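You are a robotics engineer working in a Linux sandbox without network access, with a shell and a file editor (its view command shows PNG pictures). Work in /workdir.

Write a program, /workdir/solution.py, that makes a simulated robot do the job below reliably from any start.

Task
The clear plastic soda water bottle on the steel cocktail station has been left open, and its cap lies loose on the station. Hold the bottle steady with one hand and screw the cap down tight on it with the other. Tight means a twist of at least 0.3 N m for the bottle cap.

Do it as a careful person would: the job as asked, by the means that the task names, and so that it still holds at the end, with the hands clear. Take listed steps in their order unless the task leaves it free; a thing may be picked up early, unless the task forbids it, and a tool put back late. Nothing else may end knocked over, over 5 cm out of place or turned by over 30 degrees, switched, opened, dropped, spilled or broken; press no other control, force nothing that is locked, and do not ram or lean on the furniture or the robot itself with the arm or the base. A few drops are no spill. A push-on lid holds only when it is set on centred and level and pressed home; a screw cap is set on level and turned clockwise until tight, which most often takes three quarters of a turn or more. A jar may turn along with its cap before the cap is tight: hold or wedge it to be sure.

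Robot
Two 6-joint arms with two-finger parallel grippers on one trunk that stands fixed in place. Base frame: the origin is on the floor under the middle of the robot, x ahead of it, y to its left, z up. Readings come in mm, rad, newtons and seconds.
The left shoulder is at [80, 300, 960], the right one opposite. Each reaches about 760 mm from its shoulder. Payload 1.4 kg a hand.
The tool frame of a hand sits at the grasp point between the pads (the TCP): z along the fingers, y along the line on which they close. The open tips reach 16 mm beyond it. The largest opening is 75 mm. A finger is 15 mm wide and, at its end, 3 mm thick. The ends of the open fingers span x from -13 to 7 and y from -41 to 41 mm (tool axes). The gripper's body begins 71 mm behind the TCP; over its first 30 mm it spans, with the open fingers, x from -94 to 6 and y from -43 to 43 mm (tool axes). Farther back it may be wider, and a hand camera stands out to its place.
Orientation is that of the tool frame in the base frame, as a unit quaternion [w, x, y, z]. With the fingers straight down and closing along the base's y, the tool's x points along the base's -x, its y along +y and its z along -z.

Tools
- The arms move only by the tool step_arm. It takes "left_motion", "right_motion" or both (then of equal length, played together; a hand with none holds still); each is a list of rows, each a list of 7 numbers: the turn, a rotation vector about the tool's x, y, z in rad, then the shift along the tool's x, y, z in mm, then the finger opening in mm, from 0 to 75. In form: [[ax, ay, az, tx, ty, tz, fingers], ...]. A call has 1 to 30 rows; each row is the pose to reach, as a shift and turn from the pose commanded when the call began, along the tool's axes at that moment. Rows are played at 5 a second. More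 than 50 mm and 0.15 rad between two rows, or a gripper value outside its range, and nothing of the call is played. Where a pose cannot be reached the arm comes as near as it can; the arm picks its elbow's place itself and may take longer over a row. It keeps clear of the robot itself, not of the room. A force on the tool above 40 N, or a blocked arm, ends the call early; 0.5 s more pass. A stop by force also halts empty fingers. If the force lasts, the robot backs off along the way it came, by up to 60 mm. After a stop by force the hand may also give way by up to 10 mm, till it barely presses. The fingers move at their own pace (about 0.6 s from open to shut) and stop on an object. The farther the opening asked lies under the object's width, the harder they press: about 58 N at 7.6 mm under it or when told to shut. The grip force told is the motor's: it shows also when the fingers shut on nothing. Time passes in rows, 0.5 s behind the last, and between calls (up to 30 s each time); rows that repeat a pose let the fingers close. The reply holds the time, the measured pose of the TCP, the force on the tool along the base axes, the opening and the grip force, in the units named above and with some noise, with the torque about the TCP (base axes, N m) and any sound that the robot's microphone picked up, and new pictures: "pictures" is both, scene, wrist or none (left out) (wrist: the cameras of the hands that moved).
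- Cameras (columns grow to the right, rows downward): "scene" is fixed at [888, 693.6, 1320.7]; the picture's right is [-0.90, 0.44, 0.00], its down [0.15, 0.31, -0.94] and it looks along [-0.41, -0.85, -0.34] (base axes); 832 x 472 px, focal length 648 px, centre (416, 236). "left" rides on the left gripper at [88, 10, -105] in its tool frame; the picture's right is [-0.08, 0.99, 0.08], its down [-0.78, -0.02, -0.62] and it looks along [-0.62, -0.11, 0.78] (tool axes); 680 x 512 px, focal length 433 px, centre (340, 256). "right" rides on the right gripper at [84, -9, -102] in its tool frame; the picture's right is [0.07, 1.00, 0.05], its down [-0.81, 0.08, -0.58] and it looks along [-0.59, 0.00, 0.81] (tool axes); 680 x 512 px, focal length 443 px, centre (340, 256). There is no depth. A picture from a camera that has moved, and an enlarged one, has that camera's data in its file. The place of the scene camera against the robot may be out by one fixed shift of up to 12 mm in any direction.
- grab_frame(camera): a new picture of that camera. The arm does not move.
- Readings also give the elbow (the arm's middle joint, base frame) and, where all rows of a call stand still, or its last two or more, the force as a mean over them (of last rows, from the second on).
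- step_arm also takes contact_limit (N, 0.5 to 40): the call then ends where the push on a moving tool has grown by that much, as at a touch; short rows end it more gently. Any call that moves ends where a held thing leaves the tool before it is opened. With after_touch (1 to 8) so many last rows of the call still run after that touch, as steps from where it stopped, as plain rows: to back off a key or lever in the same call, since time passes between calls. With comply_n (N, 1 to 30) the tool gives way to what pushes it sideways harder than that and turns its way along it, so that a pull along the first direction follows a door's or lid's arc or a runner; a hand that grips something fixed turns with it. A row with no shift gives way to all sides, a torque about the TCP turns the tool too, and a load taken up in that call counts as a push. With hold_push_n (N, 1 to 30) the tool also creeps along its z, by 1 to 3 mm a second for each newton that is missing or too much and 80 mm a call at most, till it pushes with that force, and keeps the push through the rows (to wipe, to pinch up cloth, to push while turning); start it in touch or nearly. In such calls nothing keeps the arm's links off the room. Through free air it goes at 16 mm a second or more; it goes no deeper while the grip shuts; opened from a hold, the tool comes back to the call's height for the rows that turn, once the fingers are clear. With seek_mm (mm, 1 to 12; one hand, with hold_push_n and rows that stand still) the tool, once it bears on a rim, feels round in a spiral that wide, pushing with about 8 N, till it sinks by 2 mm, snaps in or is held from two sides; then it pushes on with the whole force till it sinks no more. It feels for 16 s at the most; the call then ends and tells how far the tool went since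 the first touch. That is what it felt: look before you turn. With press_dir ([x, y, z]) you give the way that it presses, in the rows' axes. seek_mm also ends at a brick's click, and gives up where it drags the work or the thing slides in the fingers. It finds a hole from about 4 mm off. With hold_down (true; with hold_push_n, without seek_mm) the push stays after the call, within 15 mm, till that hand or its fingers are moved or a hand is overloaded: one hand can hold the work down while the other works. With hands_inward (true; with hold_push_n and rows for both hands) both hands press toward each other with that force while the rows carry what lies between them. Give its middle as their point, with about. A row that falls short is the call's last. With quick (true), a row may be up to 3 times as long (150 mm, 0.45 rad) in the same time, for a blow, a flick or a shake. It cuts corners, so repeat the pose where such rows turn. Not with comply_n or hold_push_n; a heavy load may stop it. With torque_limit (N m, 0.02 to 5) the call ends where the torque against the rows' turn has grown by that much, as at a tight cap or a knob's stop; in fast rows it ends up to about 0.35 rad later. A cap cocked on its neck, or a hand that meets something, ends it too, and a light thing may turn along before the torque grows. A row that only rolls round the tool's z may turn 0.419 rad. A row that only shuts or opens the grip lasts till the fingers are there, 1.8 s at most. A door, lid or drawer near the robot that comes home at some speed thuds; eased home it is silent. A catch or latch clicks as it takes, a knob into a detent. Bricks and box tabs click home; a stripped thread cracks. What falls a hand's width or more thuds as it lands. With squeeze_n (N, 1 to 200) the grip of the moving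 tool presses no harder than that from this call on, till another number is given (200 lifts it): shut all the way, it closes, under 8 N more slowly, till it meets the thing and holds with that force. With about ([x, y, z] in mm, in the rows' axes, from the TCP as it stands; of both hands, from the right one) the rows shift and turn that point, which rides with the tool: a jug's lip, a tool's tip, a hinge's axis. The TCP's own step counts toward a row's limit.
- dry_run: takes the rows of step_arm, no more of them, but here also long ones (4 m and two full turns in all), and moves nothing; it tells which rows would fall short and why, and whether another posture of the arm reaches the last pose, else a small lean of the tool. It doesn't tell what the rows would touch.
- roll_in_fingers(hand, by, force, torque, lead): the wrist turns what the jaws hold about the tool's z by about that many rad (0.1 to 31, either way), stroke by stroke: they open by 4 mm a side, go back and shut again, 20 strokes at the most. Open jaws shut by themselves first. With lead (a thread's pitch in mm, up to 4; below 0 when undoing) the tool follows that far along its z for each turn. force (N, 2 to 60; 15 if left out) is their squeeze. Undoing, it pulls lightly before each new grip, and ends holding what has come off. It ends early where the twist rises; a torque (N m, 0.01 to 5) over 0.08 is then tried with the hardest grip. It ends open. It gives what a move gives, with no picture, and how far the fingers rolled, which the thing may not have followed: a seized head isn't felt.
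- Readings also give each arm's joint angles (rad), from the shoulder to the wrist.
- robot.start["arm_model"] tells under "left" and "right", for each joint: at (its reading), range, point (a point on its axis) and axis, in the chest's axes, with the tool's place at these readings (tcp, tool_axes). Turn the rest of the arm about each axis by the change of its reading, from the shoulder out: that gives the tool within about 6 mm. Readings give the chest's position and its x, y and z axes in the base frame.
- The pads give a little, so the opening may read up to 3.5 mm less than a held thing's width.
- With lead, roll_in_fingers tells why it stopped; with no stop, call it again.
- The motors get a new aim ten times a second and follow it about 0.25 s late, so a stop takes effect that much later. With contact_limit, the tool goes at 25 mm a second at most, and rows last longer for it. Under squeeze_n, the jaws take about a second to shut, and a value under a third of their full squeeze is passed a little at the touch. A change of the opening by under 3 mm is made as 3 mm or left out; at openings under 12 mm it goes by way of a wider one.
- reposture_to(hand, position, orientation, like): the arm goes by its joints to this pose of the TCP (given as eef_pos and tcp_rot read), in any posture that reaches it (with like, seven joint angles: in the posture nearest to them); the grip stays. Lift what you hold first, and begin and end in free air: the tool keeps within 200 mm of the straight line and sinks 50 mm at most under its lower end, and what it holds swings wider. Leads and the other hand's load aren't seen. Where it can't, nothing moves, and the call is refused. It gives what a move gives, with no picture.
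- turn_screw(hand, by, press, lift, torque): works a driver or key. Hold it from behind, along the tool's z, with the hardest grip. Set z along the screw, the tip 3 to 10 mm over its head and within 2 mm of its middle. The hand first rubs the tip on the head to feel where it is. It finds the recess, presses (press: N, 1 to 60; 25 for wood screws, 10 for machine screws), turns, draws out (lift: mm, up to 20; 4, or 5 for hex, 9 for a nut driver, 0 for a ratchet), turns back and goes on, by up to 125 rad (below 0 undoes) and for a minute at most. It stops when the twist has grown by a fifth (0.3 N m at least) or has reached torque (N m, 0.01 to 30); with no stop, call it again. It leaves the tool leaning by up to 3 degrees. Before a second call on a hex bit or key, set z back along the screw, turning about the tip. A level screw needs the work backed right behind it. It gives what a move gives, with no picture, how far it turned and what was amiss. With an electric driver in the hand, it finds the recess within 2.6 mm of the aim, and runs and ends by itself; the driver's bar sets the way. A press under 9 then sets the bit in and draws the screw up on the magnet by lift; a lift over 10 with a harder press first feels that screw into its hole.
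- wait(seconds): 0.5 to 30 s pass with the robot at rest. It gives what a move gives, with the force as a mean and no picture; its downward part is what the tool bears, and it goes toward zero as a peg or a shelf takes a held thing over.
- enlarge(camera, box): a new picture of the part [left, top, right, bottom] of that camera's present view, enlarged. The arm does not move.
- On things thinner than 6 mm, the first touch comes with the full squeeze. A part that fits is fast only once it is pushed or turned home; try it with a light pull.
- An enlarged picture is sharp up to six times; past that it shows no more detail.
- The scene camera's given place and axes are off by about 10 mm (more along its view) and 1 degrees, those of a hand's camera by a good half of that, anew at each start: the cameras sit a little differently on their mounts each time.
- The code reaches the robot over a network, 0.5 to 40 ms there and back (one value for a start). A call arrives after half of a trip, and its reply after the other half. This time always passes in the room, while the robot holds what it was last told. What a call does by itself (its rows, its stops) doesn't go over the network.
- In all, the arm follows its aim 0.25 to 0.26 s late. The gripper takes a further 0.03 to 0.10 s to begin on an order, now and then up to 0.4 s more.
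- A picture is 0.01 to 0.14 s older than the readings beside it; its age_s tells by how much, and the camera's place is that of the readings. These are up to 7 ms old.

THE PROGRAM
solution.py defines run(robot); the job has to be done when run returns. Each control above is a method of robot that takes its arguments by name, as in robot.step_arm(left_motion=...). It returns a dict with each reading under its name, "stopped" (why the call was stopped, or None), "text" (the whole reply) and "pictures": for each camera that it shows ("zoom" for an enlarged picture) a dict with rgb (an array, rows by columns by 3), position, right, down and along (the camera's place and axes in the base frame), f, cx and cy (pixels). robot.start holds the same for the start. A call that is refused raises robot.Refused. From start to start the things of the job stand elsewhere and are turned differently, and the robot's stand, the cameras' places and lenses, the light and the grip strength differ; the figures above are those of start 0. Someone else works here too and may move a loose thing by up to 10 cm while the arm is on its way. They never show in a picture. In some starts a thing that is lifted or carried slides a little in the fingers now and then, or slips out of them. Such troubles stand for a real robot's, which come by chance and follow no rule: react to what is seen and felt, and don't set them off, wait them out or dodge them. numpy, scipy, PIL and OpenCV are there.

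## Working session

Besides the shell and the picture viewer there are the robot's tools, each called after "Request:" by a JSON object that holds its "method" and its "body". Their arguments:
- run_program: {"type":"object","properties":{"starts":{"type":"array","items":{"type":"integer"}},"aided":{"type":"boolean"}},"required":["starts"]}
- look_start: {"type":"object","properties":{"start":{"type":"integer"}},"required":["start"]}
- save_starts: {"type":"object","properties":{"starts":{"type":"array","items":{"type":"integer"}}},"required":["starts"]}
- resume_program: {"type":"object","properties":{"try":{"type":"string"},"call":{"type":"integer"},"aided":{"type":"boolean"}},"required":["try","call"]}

Start 0 reads:
clock: 0.0
left_eef_pos: [396.3, 298.1, 886.1]
left_tcp_rot: [-0.001, 0.004, 1.0, -0.003]
left_contact_force: [-0.2, 0.6, -0.5]
left_ft_torque: [0.01, 0.02, -0.01]
left_opening: 75.0
left_grip_force: 0.1
left_joint angles: [0.003, 0.466, 0.0, 1.625, 1.054, 1.564, -0.005]
left_elbow: [199.0, 299.8, 1196.0]
right_eef_pos: [397.7, -301.8, 884.4]
right_tcp_rot: [0.002, 0.0, 1.0, 0.0]
right_contact_force: [-0.8, 0.5, -0.3]
right_ft_torque: [0.01, -0.03, -0.01]
right_opening: 75.0
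right_grip_force: 0.1
right_joint angles: [-0.005, 0.468, 0.0, 1.628, 1.042, 1.571, -0.005]
right_elbow: [199.0, -300.9, 1196.0]
chest position: [-0.1, 0.0, 960.0]
chest axes: [[1.0, 0.0, 0.0], [0.0, 1.0, 0.0], [0.0, 0.0, 1.0]]
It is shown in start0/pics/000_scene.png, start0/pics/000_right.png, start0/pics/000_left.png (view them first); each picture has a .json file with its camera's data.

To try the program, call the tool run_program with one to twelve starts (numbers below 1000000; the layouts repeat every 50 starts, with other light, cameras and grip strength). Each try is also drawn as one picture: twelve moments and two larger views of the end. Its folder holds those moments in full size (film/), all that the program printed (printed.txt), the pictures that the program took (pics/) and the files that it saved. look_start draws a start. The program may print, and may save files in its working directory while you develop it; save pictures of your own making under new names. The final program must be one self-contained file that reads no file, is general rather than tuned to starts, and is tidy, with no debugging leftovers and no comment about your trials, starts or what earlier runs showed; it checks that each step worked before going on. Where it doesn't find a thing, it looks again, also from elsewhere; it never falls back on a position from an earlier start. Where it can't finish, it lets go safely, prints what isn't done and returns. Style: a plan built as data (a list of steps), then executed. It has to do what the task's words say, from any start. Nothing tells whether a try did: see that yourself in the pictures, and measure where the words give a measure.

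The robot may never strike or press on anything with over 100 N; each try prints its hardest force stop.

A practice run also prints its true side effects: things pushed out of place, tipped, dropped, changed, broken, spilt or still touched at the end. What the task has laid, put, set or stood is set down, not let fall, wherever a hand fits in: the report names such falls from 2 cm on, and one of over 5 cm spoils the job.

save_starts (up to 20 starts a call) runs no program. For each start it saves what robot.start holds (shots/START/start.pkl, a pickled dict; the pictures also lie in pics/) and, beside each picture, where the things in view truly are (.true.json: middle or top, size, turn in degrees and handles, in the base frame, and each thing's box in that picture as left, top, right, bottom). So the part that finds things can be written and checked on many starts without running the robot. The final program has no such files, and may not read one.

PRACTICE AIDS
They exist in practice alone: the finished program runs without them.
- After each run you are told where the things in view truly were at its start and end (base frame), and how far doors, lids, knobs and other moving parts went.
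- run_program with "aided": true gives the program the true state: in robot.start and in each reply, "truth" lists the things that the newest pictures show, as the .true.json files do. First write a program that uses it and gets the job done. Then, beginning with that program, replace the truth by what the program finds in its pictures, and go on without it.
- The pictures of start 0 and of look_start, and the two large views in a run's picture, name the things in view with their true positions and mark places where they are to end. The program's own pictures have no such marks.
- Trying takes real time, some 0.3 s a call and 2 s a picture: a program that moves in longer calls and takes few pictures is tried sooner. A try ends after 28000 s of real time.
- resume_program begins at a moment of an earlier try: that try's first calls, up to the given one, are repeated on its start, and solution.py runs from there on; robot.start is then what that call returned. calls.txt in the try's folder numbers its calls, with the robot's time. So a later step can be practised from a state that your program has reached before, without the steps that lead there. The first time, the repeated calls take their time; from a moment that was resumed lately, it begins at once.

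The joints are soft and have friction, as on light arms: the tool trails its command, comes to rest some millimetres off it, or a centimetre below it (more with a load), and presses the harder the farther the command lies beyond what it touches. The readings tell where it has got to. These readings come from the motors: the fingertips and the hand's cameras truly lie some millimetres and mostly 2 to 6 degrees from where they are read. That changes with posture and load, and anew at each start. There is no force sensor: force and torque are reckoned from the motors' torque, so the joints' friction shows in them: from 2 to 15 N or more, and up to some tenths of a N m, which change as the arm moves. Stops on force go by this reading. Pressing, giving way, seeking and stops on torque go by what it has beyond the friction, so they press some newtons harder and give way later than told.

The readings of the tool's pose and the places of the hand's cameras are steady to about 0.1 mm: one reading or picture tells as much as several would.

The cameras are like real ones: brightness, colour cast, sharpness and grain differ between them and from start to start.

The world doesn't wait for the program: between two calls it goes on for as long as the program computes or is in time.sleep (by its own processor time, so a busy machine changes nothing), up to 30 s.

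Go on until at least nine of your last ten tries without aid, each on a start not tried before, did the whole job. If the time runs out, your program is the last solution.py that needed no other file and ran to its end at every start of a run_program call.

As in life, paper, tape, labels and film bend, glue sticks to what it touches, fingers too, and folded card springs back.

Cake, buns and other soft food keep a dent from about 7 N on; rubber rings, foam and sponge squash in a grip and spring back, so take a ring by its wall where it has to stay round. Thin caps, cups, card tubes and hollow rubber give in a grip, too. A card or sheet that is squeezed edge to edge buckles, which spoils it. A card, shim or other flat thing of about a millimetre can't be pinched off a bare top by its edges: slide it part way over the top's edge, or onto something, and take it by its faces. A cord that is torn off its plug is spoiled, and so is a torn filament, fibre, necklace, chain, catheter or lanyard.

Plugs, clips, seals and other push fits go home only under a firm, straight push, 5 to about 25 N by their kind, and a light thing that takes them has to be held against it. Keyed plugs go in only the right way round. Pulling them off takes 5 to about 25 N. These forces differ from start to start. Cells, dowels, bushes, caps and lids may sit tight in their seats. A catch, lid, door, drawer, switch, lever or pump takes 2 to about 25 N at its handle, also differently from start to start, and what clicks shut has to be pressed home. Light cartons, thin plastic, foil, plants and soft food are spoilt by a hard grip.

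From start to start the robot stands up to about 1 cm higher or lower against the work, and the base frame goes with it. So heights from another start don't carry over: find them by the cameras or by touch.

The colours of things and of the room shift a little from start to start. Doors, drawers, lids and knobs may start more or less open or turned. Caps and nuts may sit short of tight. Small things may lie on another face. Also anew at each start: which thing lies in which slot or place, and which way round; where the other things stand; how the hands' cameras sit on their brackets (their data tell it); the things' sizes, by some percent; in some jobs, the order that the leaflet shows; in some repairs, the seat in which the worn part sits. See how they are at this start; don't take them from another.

```bash
cd /workdir; ls -laR . | head -50; cat start0/pics/*.json; nproc; python3 -V
```

```text
.:
total 16
drwxr-xr-x  4 agent agent 4096 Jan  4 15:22 .
drwxr-xr-x 22 root  root  4096 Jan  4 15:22 ..
drwxr-xr-x  2 agent agent 4096 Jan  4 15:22 pics
drwxr-xr-x  3 agent agent 4096 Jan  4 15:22 start0

./pics:
total 8
drwxr-xr-x 2 agent agent 4096 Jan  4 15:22 .
drwxr-xr-x 4 agent agent 4096 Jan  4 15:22 ..

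./start0:
total 12
drwxr-xr-x 3 agent agent 4096 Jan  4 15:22 .
drwxr-xr-x 4 agent agent 4096 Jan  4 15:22 ..
drwxr-xr-x 2 agent agent 4096 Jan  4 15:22 pics

./start0/pics:
total 1480
drwxr-xr-x 2 agent agent   4096 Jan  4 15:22 .
drwxr-xr-x 3 agent agent   4096 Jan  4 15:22 ..
-rw-r--r-- 1 agent agent    196 Jan  1  1970 000_left.json
-rw-r--r-- 1 agent agent 362223 Jan  1  1970 000_left.png
-rw-r--r-- 1 agent agent    196 Jan  1  1970 000_right.json
-rw-r--r-- 1 agent agent 490280 Jan  1  1970 000_right.png
-rw-r--r-- 1 agent agent    195 Jan  1  1970 000_scene.json
-rw-r--r-- 1 agent agent 636868 Jan  1  1970 000_scene.png
{"position": [308.6, 310.4, 991.2], "right": [0.0891, 0.9926, -0.0831], "down": [0.7828, -0.0182, 0.622], "along": [0.6158, -0.1204, -0.7786], "f": 433.4, "cx": 340.0, "cy": 256.0, "age_s": 0.041}{"position": [313.9, -311.1, 985.6], "right": [-0.0665, 0.9967, -0.0479], "down": [0.8054, 0.0819, 0.587], "along": [0.5889, 0.0004, -0.8082], "f": 442.7, "cx": 340.0, "cy": 256.0, "age_s": 0.048}{"position": [888.0, 693.6, 1320.7], "right": [-0.8994, 0.4371, 0.0], "down": [0.1487, 0.3061, -0.9403], "along": [-0.411, -0.8457, -0.3403], "f": 648.4, "cx": 416.0, "cy": 236.0, "age_s": 0.109}2
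Python 3.13.15
```

View /workdir/start0/pics/000_scene.png

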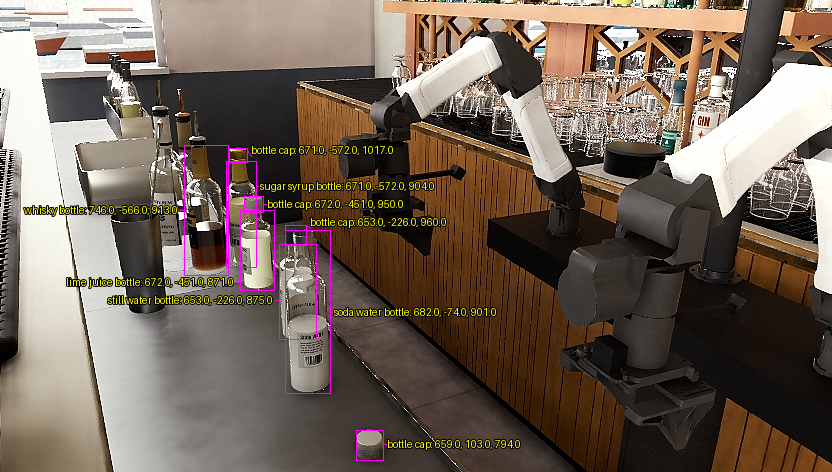

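View /workdir/start0/pics/000_right.png

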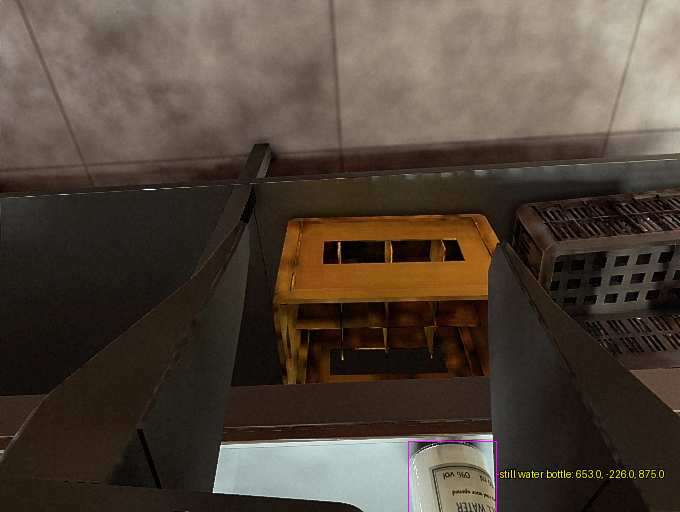

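View /workdir/start0/pics/000_left.png

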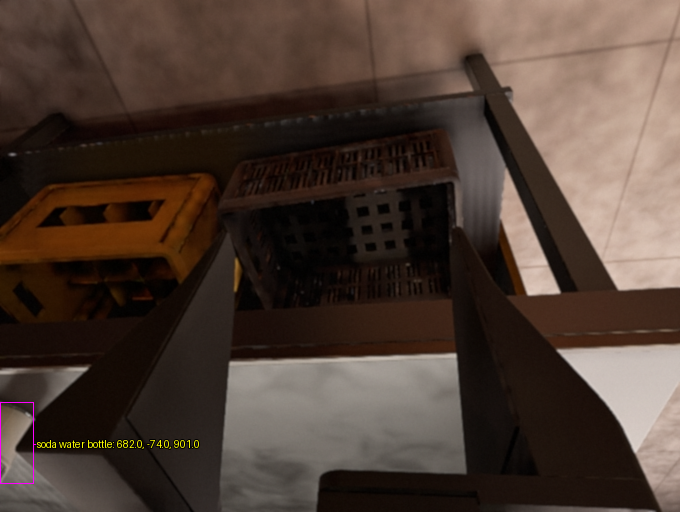

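Request:
{"method": "save_starts", "body": {"starts": [0,1,2,3,4,5,6,7,8,9,10,11,12,13,14,15,16,17,18,19]}}

```text
shots/0: start.pkl, pics/000_scene.true.json, pics/000_right.true.json, pics/000_left.true.json
shots/1: start.pkl, pics/000_scene.true.json, pics/000_right.true.json, pics/000_left.true.json
shots/2: start.pkl, pics/000_scene.true.json, pics/000_right.true.json, pics/000_left.true.json
shots/3: start.pkl, pics/000_scene.true.json, pics/000_right.true.json, pics/000_left.true.json
shots/4: start.pkl, pics/000_scene.true.json, pics/000_right.true.json, pics/000_left.true.json
shots/5: start.pkl, pics/000_scene.true.json, pics/000_right.true.json, pics/000_left.true.json
shots/6: start.pkl, pics/000_scene.true.json, pics/000_right.true.json, pics/000_left.true.json
shots/7: start.pkl, pics/000_scene.true.json, pics/000_right.true.json, pics/000_left.true.json
shots/8: start.pkl, pics/000_scene.true.json, pics/000_right.true.json, pics/000_left.true.json
shots/9: start.pkl, pics/000_scene.true.json, pics/000_right.true.json, pics/000_left.true.json
shots/10: start.pkl, pics/000_scene.true.json, pics/000_right.true.json, pics/000_left.true.json
shots/11: start.pkl, pics/000_scene.true.json, pics/000_right.true.json, pics/000_left.true.json
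shots/12: start.pkl, pics/000_scene.true.json, pics/000_right.true.json, pics/000_left.true.json
shots/13: start.pkl, pics/000_scene.true.json, pics/000_right.true.json, pics/000_left.true.json
shots/14: start.pkl, pics/000_scene.true.json, pics/000_right.true.json, pics/000_left.true.json
shots/15: start.pkl, pics/000_scene.true.json, pics/000_right.true.json, pics/000_left.true.json
shots/16: start.pkl, pics/000_scene.true.json, pics/000_right.true.json, pics/000_left.true.json
shots/17: start.pkl, pics/000_scene.true.json, pics/000_right.true.json, pics/000_left.true.json
shots/18: start.pkl, pics/000_scene.true.json, pics/000_right.true.json, pics/000_left.true.json
shots/19: start.pkl, pics/000_scene.true.json, pics/000_right.true.json, pics/000_left.true.json
```

```bash
cd /workdir; ls -R shots | head -40; cat shots/0/pics/*.true.json
```

```text
shots:
0
1
10
11
12
13
14
15
16
17
18
19
2
3
4
5
6
7
8
9

shots/0:
pics
start.pkl

shots/0/pics:
000_left.json
000_left.png
000_left.true.json
000_right.json
000_right.png
000_right.true.json
000_scene.json
000_scene.png
000_scene.true.json

shots/1:
pics
start.pkl
{"time_s": 0.0, "things": [{"name": "soda water bottle", "centre": [682.0, -74.0, 901.0], "size": [56.0, 56.0, 235.0], "yaw": -1.0, "tilt": 0, "foot_top_z": [783.0, 1019.0], "box": [0, 402, 33, 483]}, {"name": "still water bottle", "centre": [653.0, -226.0, 875.0], "size": [60.0, 60.0, 184.0], "yaw": -111.0, "tilt": 0, "foot_top_z": [783.0, 967.0]}, {"name": "bottle cap", "centre": [653.0, -226.0, 960.0], "size": [38.0, 38.0, 22.0], "yaw": -111.0, "tilt": 0, "foot_top_z": [949.0, 971.0]}, {"name": "lime juice bottle", "centre": [672.0, -451.0, 871.0], "size": [56.0, 56.0, 174.0], "yaw": -83.0, "tilt": 0, "foot_top_z": [783.0, 958.0]}, {"name": "bottle cap", "centre":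 [672.0, -451.0, 950.0], "size": [38.0, 38.0, 22.0], "yaw": -83.0, "tilt": 0, "foot_top_z": [939.0, 961.0]}, {"name": "bottle cap", "centre": [659.0, 103.0, 794.0], "size": [38.0, 38.0, 22.0], "yaw": 140.0, "tilt": 0, "foot_top_z": [783.0, 805.0]}, {"name": "sugar syrup bottle", "centre": [671.0, -572.0, 904.0], "size": [60.0, 60.0, 241.0], "yaw": -46.0, "tilt": 0, "foot_top_z": [783.0, 1024.0]}, {"name": "bottle cap", "centre": [671.0, -572.0, 1017.0], "size": [38.0, 38.0, 22.0], "yaw": -46.0, "tilt": 0, "foot_top_z": [1006.0, 1028.0]}, {"name": "whisky bottle", "centre": [746.0, -566.0, 913.0], "size": [70.0, 70.0, 260.0], "yaw": 89.0, "tilt": 0, "foot_top_z": [783.0, 1043.0]}]}{"time_s": 0.0, "things": [{"name": "soda water bottle", "centre": [682.0, -74.0, 901.0], "size": [56.0, 56.0, 235.0], "yaw": -1.0, "tilt": 0, "foot_top_z": [783.0, 1019.0]}, {"name": "still water bottle", "centre": [653.0, -226.0, 875.0], "size": [60.0, 60.0, 184.0], "yaw": -111.0, "tilt": 0, "foot_top_z": [783.0, 967.0], "box": [408, 441, 496, 512]}, {"name": "bottle cap", "centre": [653.0, -226.0, 960.0], "size": [38.0, 38.0, 22.0], "yaw": -111.0, "tilt": 0, "foot_top_z": [949.0, 971.0]}, {"name": "lime juice bottle", "centre": [672.0, -451.0, 871.0], "size": [56.0, 56.0, 174.0], "yaw": -83.0, "tilt": 0, "foot_top_z": [783.0, 958.0]}, {"name": "bottle cap", "centre": [672.0, -451.0, 950.0], "size": [38.0, 38.0, 22.0], "yaw": -83.0, "tilt": 0, "foot_top_z": [939.0, 961.0]}, {"name": "bottle cap", "centre": [659.0, 103.0, 794.0], "size": [38.0, 38.0, 22.0], "yaw": 140.0, "tilt": 0, "foot_top_z": [783.0, 805.0]}, {"name": "sugar syrup bottle", "centre": [671.0, -572.0, 904.0], "size": [60.0, 60.0, 241.0], "yaw": -46.0, "tilt": 0, "foot_top_z": [783.0, 1024.0]}, {"name": "bottle cap", "centre": [671.0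, -572.0, 1017.0], "size": [38.0, 38.0, 22.0], "yaw": -46.0, "tilt": 0, "foot_top_z": [1006.0, 1028.0]}, {"name": "whisky bottle", "centre": [746.0, -566.0, 913.0], "size": [70.0, 70.0, 260.0], "yaw": 89.0, "tilt": 0, "foot_top_z": [783.0, 1043.0]}]}{"time_s": 0.0, "things": [{"name": "soda water bottle", "centre": [682.0, -74.0, 901.0], "size": [56.0, 56.0, 235.0], "yaw": -1.0, "tilt": 0, "foot_top_z": [783.0, 1019.0], "box": [285, 230, 330, 393]}, {"name": "still water bottle", "centre": [653.0, -226.0, 875.0], "size": [60.0, 60.0, 184.0], "yaw": -111.0, "tilt": 0, "foot_top_z": [783.0, 967.0], "box": [279, 244, 316, 339]}, {"name": "bottle cap", "centre": [653.0, -226.0, 960.0], "size": [38.0, 38.0, 22.0], "yaw": -111.0, "tilt": 0, "foot_top_z": [949.0, 971.0], "box": [285, 225, 306, 245]}, {"name": "lime juice bottle", "centre": [672.0, -451.0, 871.0], "size": [56.0, 56.0, 174.0], "yaw": -83.0, "tilt": 0, "foot_top_z": [783.0, 958.0], "box": [240, 210, 274, 290]}, {"name": "bottle cap", "centre": [672.0, -451.0, 950.0], "size": [38.0, 38.0, 22.0], "yaw": -83.0, "tilt": 0, "foot_top_z": [939.0, 961.0], "box": [244, 196, 263, 212]}, {"name": "bottle cap", "centre": [659.0, 103.0, 794.0], "size": [38.0, 38.0, 22.0], "yaw": 140.0, "tilt": 0, "foot_top_z": [783.0, 805.0], "box": [356, 430, 383, 460]}, {"name": "sugar syrup bottle", "centre": [671.0, -572.0, 904.0], "size": [60.0, 60.0, 241.0], "yaw": -46.0, "tilt": 0, "foot_top_z": [783.0, 1024.0], "box": [226, 161, 256, 267]}, {"name": "bottle cap", "centre": [671.0, -572.0, 1017.0], "size": [38.0, 38.0, 22.0], "yaw": -46.0, "tilt": 0, "foot_top_z": [1006.0, 1028.0], "box": [229, 148, 247, 162]}, {"name": "whisky bottle", "centre": [746.0, -566.0, 913.0], "size": [70.0, 70.0, 260.0], "yaw": 89.0, "tilt": 0, "foot_top_z":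 [783.0, 1043.0], "box": [184, 145, 228, 275]}]}
```

Request:
{"method": "save_starts", "body": {"starts": [20,21,22,23,24,25,26,27,28,29,30,31,32,33,34,35,36,37,38,39]}}

```text
shots/20: start.pkl, pics/000_scene.true.json, pics/000_right.true.json, pics/000_left.true.json
shots/21: start.pkl, pics/000_scene.true.json, pics/000_right.true.json, pics/000_left.true.json
shots/22: start.pkl, pics/000_scene.true.json, pics/000_right.true.json, pics/000_left.true.json
shots/23: start.pkl, pics/000_scene.true.json, pics/000_right.true.json, pics/000_left.true.json
shots/24: start.pkl, pics/000_scene.true.json, pics/000_right.true.json, pics/000_left.true.json
shots/25: start.pkl, pics/000_scene.true.json, pics/000_right.true.json, pics/000_left.true.json
shots/26: start.pkl, pics/000_scene.true.json, pics/000_right.true.json, pics/000_left.true.json
shots/27: start.pkl, pics/000_scene.true.json, pics/000_right.true.json, pics/000_left.true.json
shots/28: start.pkl, pics/000_scene.true.json, pics/000_right.true.json, pics/000_left.true.json
shots/29: start.pkl, pics/000_scene.true.json, pics/000_right.true.json, pics/000_left.true.json
shots/30: start.pkl, pics/000_scene.true.json, pics/000_right.true.json, pics/000_left.true.json
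shots/31: start.pkl, pics/000_scene.true.json, pics/000_right.true.json, pics/000_left.true.json
shots/32: start.pkl, pics/000_scene.true.json, pics/000_right.true.json, pics/000_left.true.json
shots/33: start.pkl, pics/000_scene.true.json, pics/000_right.true.json, pics/000_left.true.json
shots/34: start.pkl, pics/000_scene.true.json, pics/000_right.true.json, pics/000_left.true.json
shots/35: start.pkl, pics/000_scene.true.json, pics/000_right.true.json, pics/000_left.true.json
shots/36: start.pkl, pics/000_scene.true.json, pics/000_right.true.json, pics/000_left.true.json
shots/37: start.pkl, pics/000_scene.true.json, pics/000_right.true.json, pics/000_left.true.json
shots/38: start.pkl, pics/000_scene.true.json, pics/000_right.true.json, pics/000_left.true.json
shots/39: start.pkl, pics/000_scene.true.json, pics/000_right.true.json, pics/000_left.true.json
```

```bash
cd /workdir; cat > summ.py <<'E'
import json,pickle,glob,numpy as np
for s in sorted(int(p.split('/')[1]) for p in glob.glob('shots/*')):
    t=json.load(open(f'shots/{s}/pics/000_scene.true.json'))['things']
    c=json.load(open(f'shots/{s}/pics/000_scene.json'))
    b=[x for x in t if x['name']=='soda water bottle']
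    b=b[0] if b else None
    z=b['foot_top_z'][0] if b else 783
    caps=[x for x in t if x['name']=='bottle cap' and x['centre'][2]<z+50]
    print(s,'B',b and (b['centre'],b['size'],b['foot_top_z'],b.get('box')),'C',[(x['centre'],x['size'],x['tilt'],x.get('box')) for x in caps],'cam',c['position'])
    print('      ',[(x['name'][:6],x['centre'][:2],x['foot_top_z'][1]) for x in t if x['name'] not in('soda water bottle','bottle cap')])
E
python3 summ.py; python3 -c "
import pickle
d=pickle.load(open('shots/0/start.pkl','rb'))
for k,v in d.items():
    if k!='pictures': print(k,':',v)
print({k:{a:(b.shape if hasattr(b,'shape') else b) for a,b in v.items()} for k,v in d['pictures'].items()})
"
```

```text
0 B ([682.0, -74.0, 901.0], [56.0, 56.0, 235.0], [783.0, 1019.0], [285, 230, 330, 393]) C [([659.0, 103.0, 794.0], [38.0, 38.0, 22.0], 0, [356, 430, 383, 460])] cam [888.0, 693.6, 1320.7]
       [('still ', [653.0, -226.0], 967.0), ('lime j', [672.0, -451.0], 958.0), ('sugar ', [671.0, -572.0], 1024.0), ('whisky', [746.0, -566.0], 1043.0)]
1 B ([619.0, 11.0, 907.0], [56.0, 56.0, 235.0], [790.0, 1025.0], [485, 274, 531, 453]) C [([652.0, 94.0, 801.0], [38.0, 38.0, 22.0], 0, [528, 390, 541, 415])] cam [603.5, -744.2, 1328.4]
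       [('still ', [651.0, -239.0], 974.0), ('sugar ', [671.0, -553.0], 1031.0), ('bar sp', [780.0, -460.0], 1138.0)]
2 B ([611.0, -149.0, 900.0], [56.0, 56.0, 235.0], [783.0, 1018.0], [228, 249, 278, 416]) C [([665.0, -36.0, 794.0], [38.0, 38.0, 22.0], 0, [266, 437, 293, 468])] cam [1063.5, 510.7, 1336.4]
       [('still ', [597.0, -356.0], 967.0), ('lime j', [562.0, -590.0], 957.0), ('rinse ', [663.0, -578.0], 958.0), ('bar sp', [687.0, -554.0], 1131.0), ('sugar ', [560.0, -701.0], 1024.0)]
3 B ([537.0, -51.0, 905.0], [56.0, 56.0, 235.0], [787.0, 1023.0], [411, 320, 451, 363]) C [([556.0, 30.0, 798.0], [38.0, 38.0, 22.0], 0, [467, 318, 489, 339])] cam [564.4, -95.5, 1827.8]
       [('still ', [515.0, -289.0], 972.0), ('rinse ', [632.0, -490.0], 963.0)]
4 B ([613.0, -132.0, 896.0], [56.0, 56.0, 235.0], [779.0, 1014.0], [360, 342, 403, 383]) C [([637.0, -17.0, 790.0], [38.0, 38.0, 22.0], 0, [448, 368, 469, 389])] cam [638.9, -78.8, 1849.0]
       [('still ', [573.0, -335.0], 963.0), ('lime j', [532.0, -571.0], 953.0), ('bar sp', [664.0, -569.0], 1127.0), ('sugar ', [516.0, -668.0], 1020.0), ('rinse ', [673.0, -600.0], 954.0), ('whisky', [587.0, -676.0], 1039.0)]
5 B ([575.0, -107.0, 898.0], [56.0, 56.0, 235.0], [781.0, 1016.0], [315, 241, 358, 412]) C [([579.0, 57.0, 792.0], [38.0, 38.0, 22.0], 0, [345, 443, 373, 472])] cam [716.8, 728.2, 1215.2]
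       [('still ', [572.0, -265.0], 965.0), ('lime j', [577.0, -493.0], 955.0), ('sugar ', [566.0, -589.0], 1022.0), ('whisky', [641.0, -594.0], 1041.0), ('rinse ', [714.0, -521.0], 956.0), ('bar sp', [737.0, -496.0], 1129.0), ('speed ', [641.0, -594.0], 1107.0)]
6 B ([609.0, -41.0, 888.0], [56.0, 56.0, 235.0], [770.0, 1005.0], [482, 227, 524, 352]) C [([630.0, 31.0, 781.0], [38.0, 38.0, 22.0], 0, [470, 347, 482, 368])] cam [56.6, -644.3, 1184.9]
       [('still ', [566.0, -305.0], 954.0)]
7 B ([648.0, -62.0, 903.0], [56.0, 56.0, 235.0], [785.0, 1020.0], [290, 249, 336, 425]) C [([654.0, 104.0, 796.0], [38.0, 38.0, 22.0], 0, [348, 461, 377, 472])] cam [921.3, 683.3, 1279.7]
       [('still ', [678.0, -237.0], 969.0), ('lime j', [689.0, -467.0], 959.0), ('sugar ', [700.0, -550.0], 1026.0)]
8 B ([508.0, -92.0, 907.0], [56.0, 56.0, 235.0], [789.0, 1024.0], [280, 217, 326, 377]) C [([541.0, 86.0, 800.0], [38.0, 38.0, 22.0], 0, [341, 420, 368, 452])] cam [855.3, 597.4, 1322.2]
       [('still ', [509.0, -231.0], 973.0), ('lime j', [486.0, -459.0], 963.0), ('sugar ', [489.0, -586.0], 1030.0), ('whisky', [554.0, -573.0], 1049.0), ('bar sp', [619.0, -495.0], 1138.0), ('rinse ', [646.0, -514.0], 964.0), ('speed ', [554.0, -573.0], 1115.0)]
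9 B ([591.0, -168.0, 896.0], [56.0, 56.0, 235.0], [779.0, 1014.0], [402, 300, 432, 329]) C [([616.0, 30.0, 790.0], [38.0, 38.0, 22.0], 0, [482, 250, 498, 266])] cam [604.0, -182.0, 2174.4]
       [('still ', [578.0, -306.0], 963.0), ('lime j', [575.0, -539.0], 953.0), ('sugar ', [566.0, -626.0], 1020.0)]
10 B ([635.0, -60.0, 894.0], [56.0, 56.0, 235.0], [776.0, 1012.0], [412, 309, 454, 353]) C [([672.0, 124.0, 787.0], [38.0, 38.0, 22.0], 0, [515, 256, 537, 278])] cam [660.8, -123.5, 1835.8]
       [('still ', [678.0, -210.0], 960.0), ('sugar ', [684.0, -550.0], 1017.0)]
11 B ([579.0, -118.0, 896.0], [56.0, 56.0, 235.0], [778.0, 1014.0], [391, 322, 431, 363]) C [([623.0, 134.0, 789.0], [38.0, 38.0, 22.0], 0, [531, 243, 553, 264])] cam [584.1, -104.1, 1831.7]
       [('still ', [609.0, -195.0], 962.0), ('rinse ', [735.0, -410.0], 954.0)]
12 B ([627.0, -139.0, 898.0], [56.0, 56.0, 235.0], [781.0, 1016.0], [405, 291, 434, 320]) C [([639.0, 29.0, 792.0], [38.0, 38.0, 22.0], 0, [476, 252, 492, 268])] cam [602.7, -122.7, 2198.9]
       [('still ', [583.0, -305.0], 965.0), ('lime j', [573.0, -539.0], 955.0), ('sugar ', [575.0, -646.0], 1022.0), ('whisky', [646.0, -640.0], 1041.0), ('rinse ', [743.0, -543.0], 956.0)]
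13 B ([626.0, -51.0, 893.0], [56.0, 56.0, 235.0], [775.0, 1011.0], [404, 306, 444, 348]) C [([643.0, 57.0, 786.0], [38.0, 38.0, 22.0], 0, [477, 293, 499, 314])] cam [593.0, -40.6, 1847.4]
       [('still ', [579.0, -275.0], 959.0), ('lime j', [562.0, -502.0], 949.0), ('sugar ', [563.0, -612.0], 1016.0), ('whisky', [640.0, -608.0], 1035.0), ('rinse ', [768.0, -496.0], 951.0)]
14 B ([617.0, -40.0, 902.0], [56.0, 56.0, 235.0], [784.0, 1020.0], [415, 277, 455, 319]) C [([636.0, 38.0, 795.0], [38.0, 38.0, 22.0], 0, [469, 269, 491, 290])] cam [555.2, -45.4, 1862.4]
       [('still ', [621.0, -286.0], 968.0), ('lime j', [634.0, -539.0], 959.0)]
15 B ([621.0, -108.0, 898.0], [56.0, 56.0, 235.0], [780.0, 1015.0], [383, 311, 423, 353]) C [([607.0, -4.0, 791.0], [38.0, 38.0, 22.0], 0, [450, 287, 471, 308])] cam [574.5, -80.1, 1856.6]
       [('still ', [547.0, -348.0], 964.0), ('lime j', [523.0, -574.0], 954.0), ('sugar ', [504.0, -658.0], 1021.0), ('rinse ', [673.0, -609.0], 955.0), ('whisky', [574.0, -677.0], 1040.0)]
16 B ([634.0, -109.0, 899.0], [56.0, 56.0, 235.0], [781.0, 1017.0], [397, 349, 439, 394]) C [([598.0, 120.0, 792.0], [38.0, 38.0, 22.0], 0, [504, 256, 526, 279])] cam [675.7, -140.9, 1829.3]
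       [('still ', [597.0, -210.0], 965.0), ('lime j', [606.0, -454.0], 955.0)]
17 B ([495.0, -70.0, 902.0], [56.0, 56.0, 235.0], [784.0, 1020.0], [346, 316, 390, 357]) C [([519.0, 63.0, 795.0], [38.0, 38.0, 22.0], 0, [446, 344, 467, 365])] cam [495.6, -15.6, 1841.4]
       [('still ', [445.0, -253.0], 968.0), ('lime j', [395.0, -496.0], 959.0), ('bar sp', [522.0, -422.0], 1133.0), ('rinse ', [519.0, -455.0], 960.0), ('sugar ', [379.0, -593.0], 1025.0), ('whisky', [455.0, -603.0], 1044.0), ('white ', [506.0, -673.0], 1099.0)]
18 B ([669.0, -116.0, 901.0], [56.0, 56.0, 235.0], [783.0, 1018.0], [338, 322, 383, 363]) C [([665.0, 76.0, 794.0], [38.0, 38.0, 22.0], 0, [469, 297, 490, 318])] cam [658.1, -44.3, 1860.3]
       [('still ', [677.0, -248.0], 967.0), ('lime j', [686.0, -473.0], 957.0), ('bar sp', [767.0, -427.0], 1132.0), ('sugar ', [692.0, -580.0], 1024.0), ('rinse ', [791.0, -450.0], 958.0)]
19 B ([654.0, 15.0, 895.0], [56.0, 56.0, 235.0], [777.0, 1013.0], [376, 321, 417, 362]) C [([642.0, 169.0, 788.0], [38.0, 38.0, 22.0], 0, [482, 308, 504, 329])] cam [670.5, 47.5, 1850.1]
       [('lime j', [658.0, -407.0], 952.0), ('still ', [653.0, -173.0], 961.0), ('sugar ', [670.0, -501.0], 1018.0), ('whisky', [743.0, -492.0], 1037.0), ('rinse ', [802.0, -311.0], 953.0)]
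20 B ([608.0, -66.0, 898.0], [56.0, 56.0, 235.0], [780.0, 1015.0], [415, 300, 457, 341]) C [([623.0, 67.0, 791.0], [38.0, 38.0, 22.0], 0, [493, 263, 515, 285])] cam [587.7, -84.7, 1838.7]
       [('still ', [601.0, -261.0], 964.0), ('lime j', [585.0, -497.0], 954.0)]
21 B ([634.0, -103.0, 899.0], [56.0, 56.0, 235.0], [782.0, 1017.0], [395, 293, 434, 334]) C [([684.0, -11.0, 793.0], [38.0, 38.0, 22.0], 0, [468, 297, 488, 317])] cam [595.2, -87.5, 1862.2]
       [('still ', [599.0, -313.0], 966.0), ('lime j', [571.0, -549.0], 956.0), ('sugar ', [552.0, -654.0], 1023.0), ('whisky', [623.0, -672.0], 1042.0)]
22 B ([614.0, -75.0, 900.0], [56.0, 56.0, 235.0], [782.0, 1018.0], [345, 333, 390, 374]) C [([684.0, 79.0, 793.0], [38.0, 38.0, 22.0], 0, [464, 373, 486, 395])] cam [622.3, -10.4, 1854.2]
       [('still ', [627.0, -243.0], 966.0), ('lime j', [629.0, -468.0], 957.0), ('sugar ', [613.0, -582.0], 1023.0), ('whisky', [688.0, -588.0], 1042.0)]
23 B ([633.0, -206.0, 907.0], [56.0, 56.0, 235.0], [789.0, 1025.0], [399, 373, 441, 417]) C [([678.0, 32.0, 800.0], [38.0, 38.0, 22.0], 0, [519, 276, 542, 298])] cam [616.6, -192.4, 1847.3]
       [('still ', [634.0, -307.0], 973.0), ('lime j', [659.0, -537.0], 963.0)]
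24 B ([555.0, -84.0, 903.0], [56.0, 56.0, 235.0], [785.0, 1020.0], [342, 327, 387, 369]) C [([579.0, 74.0, 796.0], [38.0, 38.0, 22.0], 0, [459, 329, 481, 350])] cam [546.1, -25.7, 1839.8]
       [('still ', [596.0, -265.0], 969.0), ('lime j', [629.0, -485.0], 959.0), ('sugar ', [622.0, -595.0], 1026.0)]
25 B ([625.0, 15.0, 891.0], [56.0, 56.0, 235.0], [773.0, 1008.0], [418, 302, 459, 346]) C [([652.0, 122.0, 784.0], [38.0, 38.0, 22.0], 0, [494, 304, 516, 325])] cam [659.7, -16.6, 1833.6]
       [('still ', [644.0, -198.0], 957.0), ('lime j', [625.0, -452.0], 947.0), ('sugar ', [630.0, -559.0], 1014.0), ('whisky', [711.0, -548.0], 1033.0)]
26 B ([545.0, -43.0, 891.0], [56.0, 56.0, 235.0], [773.0, 1009.0], [420, 289, 463, 331]) C [([584.0, 31.0, 784.0], [38.0, 38.0, 22.0], 0, [477, 283, 499, 304])] cam [484.7, -54.4, 1825.3]
       [('still ', [559.0, -275.0], 957.0), ('lime j', [553.0, -510.0], 947.0), ('rinse ', [676.0, -520.0], 949.0)]
27 B ([587.0, -139.0, 895.0], [56.0, 56.0, 235.0], [777.0, 1012.0], [404, 307, 444, 350]) C [([635.0, 53.0, 788.0], [38.0, 38.0, 22.0], 0, [512, 245, 534, 266])] cam [540.4, -110.8, 1830.8]
       [('still ', [609.0, -273.0], 961.0), ('lime j', [600.0, -493.0], 951.0)]
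28 B ([625.0, -96.0, 903.0], [56.0, 56.0, 235.0], [785.0, 1020.0], [267, 221, 315, 388]) C [([616.0, 146.0, 796.0], [38.0, 38.0, 22.0], 0, [383, 446, 412, 472])] cam [958.3, 618.2, 1315.1]
       [('lime j', [602.0, -427.0], 959.0), ('still ', [619.0, -184.0], 969.0), ('sugar ', [615.0, -519.0], 1026.0), ('whisky', [689.0, -521.0], 1045.0), ('speed ', [689.0, -521.0], 1112.0), ('rinse ', [790.0, -399.0], 960.0), ('bar sp', [797.0, -366.0], 1134.0), ('white ', [744.0, -575.0], 1100.0)]
29 B ([588.0, -213.0, 897.0], [56.0, 56.0, 235.0], [780.0, 1015.0], [387, 366, 430, 410]) C [([657.0, 33.0, 791.0], [38.0, 38.0, 22.0], 0, [516, 272, 539, 294])] cam [605.8, -244.2, 1813.4]
       [('still ', [605.0, -312.0], 964.0), ('lime j', [568.0, -545.0], 954.0)]
30 B ([635.0, -188.0, 893.0], [56.0, 56.0, 235.0], [775.0, 1011.0], [403, 353, 444, 399]) C [([634.0, 48.0, 786.0], [38.0, 38.0, 22.0], 0, [513, 264, 535, 286])] cam [673.7, -229.3, 1813.5]
       [('still ', [586.0, -269.0], 959.0)]
31 B ([642.0, -39.0, 891.0], [56.0, 56.0, 235.0], [773.0, 1008.0], [347, 312, 390, 352]) C [([635.0, 189.0, 784.0], [38.0, 38.0, 22.0], 0, [494, 272, 515, 294])] cam [667.5, 10.0, 1840.2]
       [('lime j', [660.0, -388.0], 947.0), ('still ', [632.0, -153.0], 957.0), ('sugar ', [657.0, -480.0], 1014.0), ('whisky', [732.0, -480.0], 1033.0)]
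32 B ([676.0, -44.0, 897.0], [56.0, 56.0, 235.0], [779.0, 1015.0], [309, 249, 356, 425]) C [([664.0, 80.0, 790.0], [38.0, 38.0, 22.0], 0, [375, 439, 403, 470])] cam [978.7, 642.8, 1306.1]
       [('still ', [653.0, -245.0], 963.0), ('lime j', [665.0, -475.0], 953.0), ('sugar ', [678.0, -595.0], 1020.0), ('whisky', [749.0, -578.0], 1039.0)]
33 B ([630.0, -132.0, 891.0], [56.0, 56.0, 235.0], [773.0, 1008.0], [437, 301, 467, 334]) C [([656.0, 50.0, 784.0], [38.0, 38.0, 22.0], 0, [503, 248, 520, 263])] cam [551.2, -95.7, 2192.8]
       [('still ', [629.0, -278.0], 957.0), ('lime j', [605.0, -515.0], 947.0), ('rinse ', [776.0, -446.0], 948.0)]
34 B ([637.0, -13.0, 888.0], [56.0, 56.0, 235.0], [771.0, 1006.0], [472, 275, 519, 472]) C [([684.0, 43.0, 782.0], [38.0, 38.0, 22.0], 0, [529, 428, 556, 455])] cam [833.1, -737.8, 1173.5]
       [('still ', [635.0, -268.0], 955.0), ('bar sp', [781.0, -444.0], 1119.0), ('speed ', [668.0, -613.0], 1097.0)]
35 B ([641.0, -49.0, 895.0], [56.0, 56.0, 235.0], [778.0, 1013.0], [412, 301, 451, 343]) C [([634.0, 36.0, 789.0], [38.0, 38.0, 22.0], 0, [465, 284, 486, 304])] cam [584.8, -45.4, 1855.2]
       [('still ', [620.0, -306.0], 962.0), ('lime j', [596.0, -545.0], 952.0), ('sugar ', [598.0, -648.0], 1019.0), ('rinse ', [760.0, -482.0], 953.0), ('whisky', [669.0, -635.0], 1038.0)]
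36 B ([593.0, -18.0, 904.0], [56.0, 56.0, 235.0], [786.0, 1021.0], [341, 257, 373, 386]) C [([640.0, 43.0, 797.0], [38.0, 38.0, 22.0], 0, [333, 386, 352, 406])] cam [913.1, 998.2, 1410.9]
       [('still ', [570.0, -268.0], 970.0), ('lime j', [562.0, -507.0], 960.0), ('sugar ', [535.0, -607.0], 1027.0), ('whisky', [610.0, -619.0], 1046.0), ('bar sp', [743.0, -467.0], 1135.0), ('rinse ', [740.0, -500.0], 961.0), ('speed ', [610.0, -619.0], 1113.0)]
37 B ([641.0, -76.0, 903.0], [56.0, 56.0, 235.0], [786.0, 1021.0], [371, 349, 414, 393]) C [([553.0, 61.0, 797.0], [38.0, 38.0, 22.0], 0, [455, 284, 477, 307])] cam [683.2, -52.6, 1813.8]
       [('still ', [793.0, -186.0], 970.0)]
38 B ([599.0, -165.0, 906.0], [56.0, 56.0, 235.0], [789.0, 1024.0], [419, 344, 460, 387]) C [([639.0, 37.0, 800.0], [38.0, 38.0, 22.0], 0, [520, 264, 542, 286])] cam [568.4, -163.3, 1841.7]
       [('still ', [592.0, -271.0], 973.0), ('lime j', [590.0, -507.0], 963.0)]
39 B ([669.0, -38.0, 894.0], [56.0, 56.0, 235.0], [777.0, 1012.0], [384, 312, 424, 357]) C [([666.0, 51.0, 788.0], [38.0, 38.0, 22.0], 0, [449, 317, 470, 338])] cam [737.6, -28.1, 1842.8]
       [('still ', [670.0, -276.0], 961.0), ('lime j', [659.0, -497.0], 951.0), ('sugar ', [678.0, -613.0], 1018.0)]
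stopped : None
text : clock: 0.0
left_eef_pos: [396.3, 298.1, 886.1]
left_tcp_rot: [-0.001, 0.004, 1.0, -0.003]
left_contact_force: [-0.2, 0.6, -0.5]
left_ft_torque: [0.01, 0.02, -0.01]
left_opening: 75.0
left_grip_force: 0.1
left_joint angles: [0.003, 0.466, 0.0, 1.625, 1.054, 1.564, -0.005]
left_elbow: [199.0, 299.8, 1196.0]
right_eef_pos: [397.7, -301.8, 884.4]
right_tcp_rot: [0.002, 0.0, 1.0, 0.0]
right_contact_force: [-0.8, 0.5, -0.3]
right_ft_torque: [0.01, -0.03, -0.01]
right_opening: 75.0
right_grip_force: 0.1
right_joint angles: [-0.005, 0.468, 0.0, 1.628, 1.042, 1.571, -0.005]
right_elbow: [199.0, -300.9, 1196.0]
chest position: [-0.1, 0.0, 960.0]
chest axes: [[1.0, 0.0, 0.0], [0.0, 1.0, 0.0], [0.0, 0.0, 1.0]]
clock : 0.0
left_eef_pos : [396.3, 298.1, 886.1]
left_tcp_rot : [-0.001, 0.004, 1.0, -0.003]
left_contact_force : [-0.2, 0.6, -0.5]
left_ft_torque : [0.01, 0.02, -0.01]
left_opening : 75.0
left_grip_force : 0.1
left_joint angles : [0.003, 0.466, 0.0, 1.625, 1.054, 1.564, -0.005]
left_elbow : [199.0, 299.8, 1196.0]
right_eef_pos : [397.7, -301.8, 884.4]
right_tcp_rot : [0.002, 0.0, 1.0, 0.0]
right_contact_force : [-0.8, 0.5, -0.3]
right_ft_torque : [0.01, -0.03, -0.01]
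right_opening : 75.0
right_grip_force : 0.1
right_joint angles : [-0.005, 0.468, 0.0, 1.628, 1.042, 1.571, -0.005]
right_elbow : [199.0, -300.9, 1196.0]
chest position : [-0.1, 0.0, 960.0]
chest axes : [[1.0, 0.0, 0.0], [0.0, 1.0, 0.0], [0.0, 0.0, 1.0]]
arm_model : {'left': {'at': [0.00262, 0.46565, 0.0, 1.62438, 1.05418, 1.56399, -0.00559], 'range': [[-2.58309, 3.01942], [-1.53589, 2.05949], [0.0, 0.0], [0.03491, 3.05433], [-1.53589, 1.53589], [0.03491, 3.10669], [-2.05949, 2.05949]], 'point': [[60.0, 300.0, -40.9], [80.0, 299.9, 0.0], [80.0, 299.9, 0.0], [198.5, 299.6, 235.9], [441.0, 299.0, 166.4], [480.3, 298.9, 92.3], [440.7, 298.8, 57.1]], 'axis': [[0.0, 0.0, -1.0], [0.0026, 1.0, 0.0], [0.0, 0.0, 0.0], [0.0026, 1.0, 0.0], [0.0026, 1.0, 0.0], [1.0, -0.0026, -0.0026], [0.0026, 0.0069, 1.0]], 'slides': [False, False, False, False, False, False, False], 'tcp': [396.4, 298.2, -73.8], 'tool_axes': [[-1.0, 0.0083, 0.0026], [0.0083, 0.9999, -0.0069], [-0.0026, -0.0069, -1.0]]}, 'right': {'at': [-0.00489, 0.46688, 0.0, 1.62874, 1.04231, 1.5701, -0.00489], 'range': [[-2.58309, 3.01942], [-1.53589, 2.05949], [0.0, 0.0], [0.03491, 3.05433], [-1.53589, 1.53589], [0.03491, 3.10669], [-2.05949, 2.05949]], 'point': [[60.0, -300.0, -40.9], [80.0, -300.1, 0.0], [80.0, -300.1, 0.0], [198.8, -300.7, 235.7], [440.9, -301.9, 164.9], [480.7, -302.1, 91.0], [441.3, -301.9, 55.6]], 'axis': [[0.0, 0.0, 1.0], [0.0049, 1.0, 0.0], [0.0, 0.0, 0.0], [0.0049, 1.0, 0.0], [0.0049, 1.0, 0.0], [-1.0, 0.0049, -0.0036], [0.0036, 0.0007, -1.0]], 'slides': [False, False, False, False, False, False, False], 'tcp': [397.8, -301.8, -75.6], 'tool_axes': [[-1.0, 0.0001, -0.0036], [0.0001, 1.0, 0.0007], [0.0036, 0.0007, -1.0]]}}
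{'scene': {'position': (3,), 'right': (3,), 'down': (3,), 'along': (3,), 'f': 648.4, 'cx': 416.0, 'cy': 236.0, 'age_s': 0.109, 'rgb': (472, 832, 3)}, 'right': {'position': (3,), 'right': (3,), 'down': (3,), 'along': (3,), 'f': 442.7, 'cx': 340.0, 'cy': 256.0, 'age_s': 0.048, 'rgb': (512, 680, 3)}, 'left': {'position': (3,), 'right': (3,), 'down': (3,), 'along': (3,), 'f': 433.4, 'cx': 340.0, 'cy': 256.0, 'age_s': 0.041, 'rgb': (512, 680, 3)}}
```

```bash
cd /workdir; cat > mont.py <<'E'
import sys
from PIL import Image, ImageDraw
def mont(files,out,cols=3,w=None,labels=None):
    ims=[Image.open(f).convert('RGB') if isinstance(f,str) else f for f in files]
    if w: ims=[i.resize((w,int(i.height*w/i.width)),Image.LANCZOS) for i in ims]
    W=max(i.width for i in ims);H=max(i.height for i in ims)
    rows=(len(ims)+cols-1)//cols
    M=Image.new('RGB',(W*cols,H*rows))
    d=ImageDraw.Draw(M)
    for k,i in enumerate(ims):
        M.paste(i,(k%cols*W,k//cols*H))
        d.text((k%cols*W+3,k//cols*H+3),labels[k] if labels else (files[k][-28:] if isinstance(files[k],str) else str(k)),fill=(255,255,0))
    M.save(out)
if __name__=='__main__':
    mont(sys.argv[4:],sys.argv[1],int(sys.argv[2]),int(sys.argv[3]) or None)
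E
python3 mont.py /tmp/m1.png 3 660 shots/{1,2,3,4,5,6,9,17,34,36,37,11}/pics/000_scene.png
```

```text
(no output)
```

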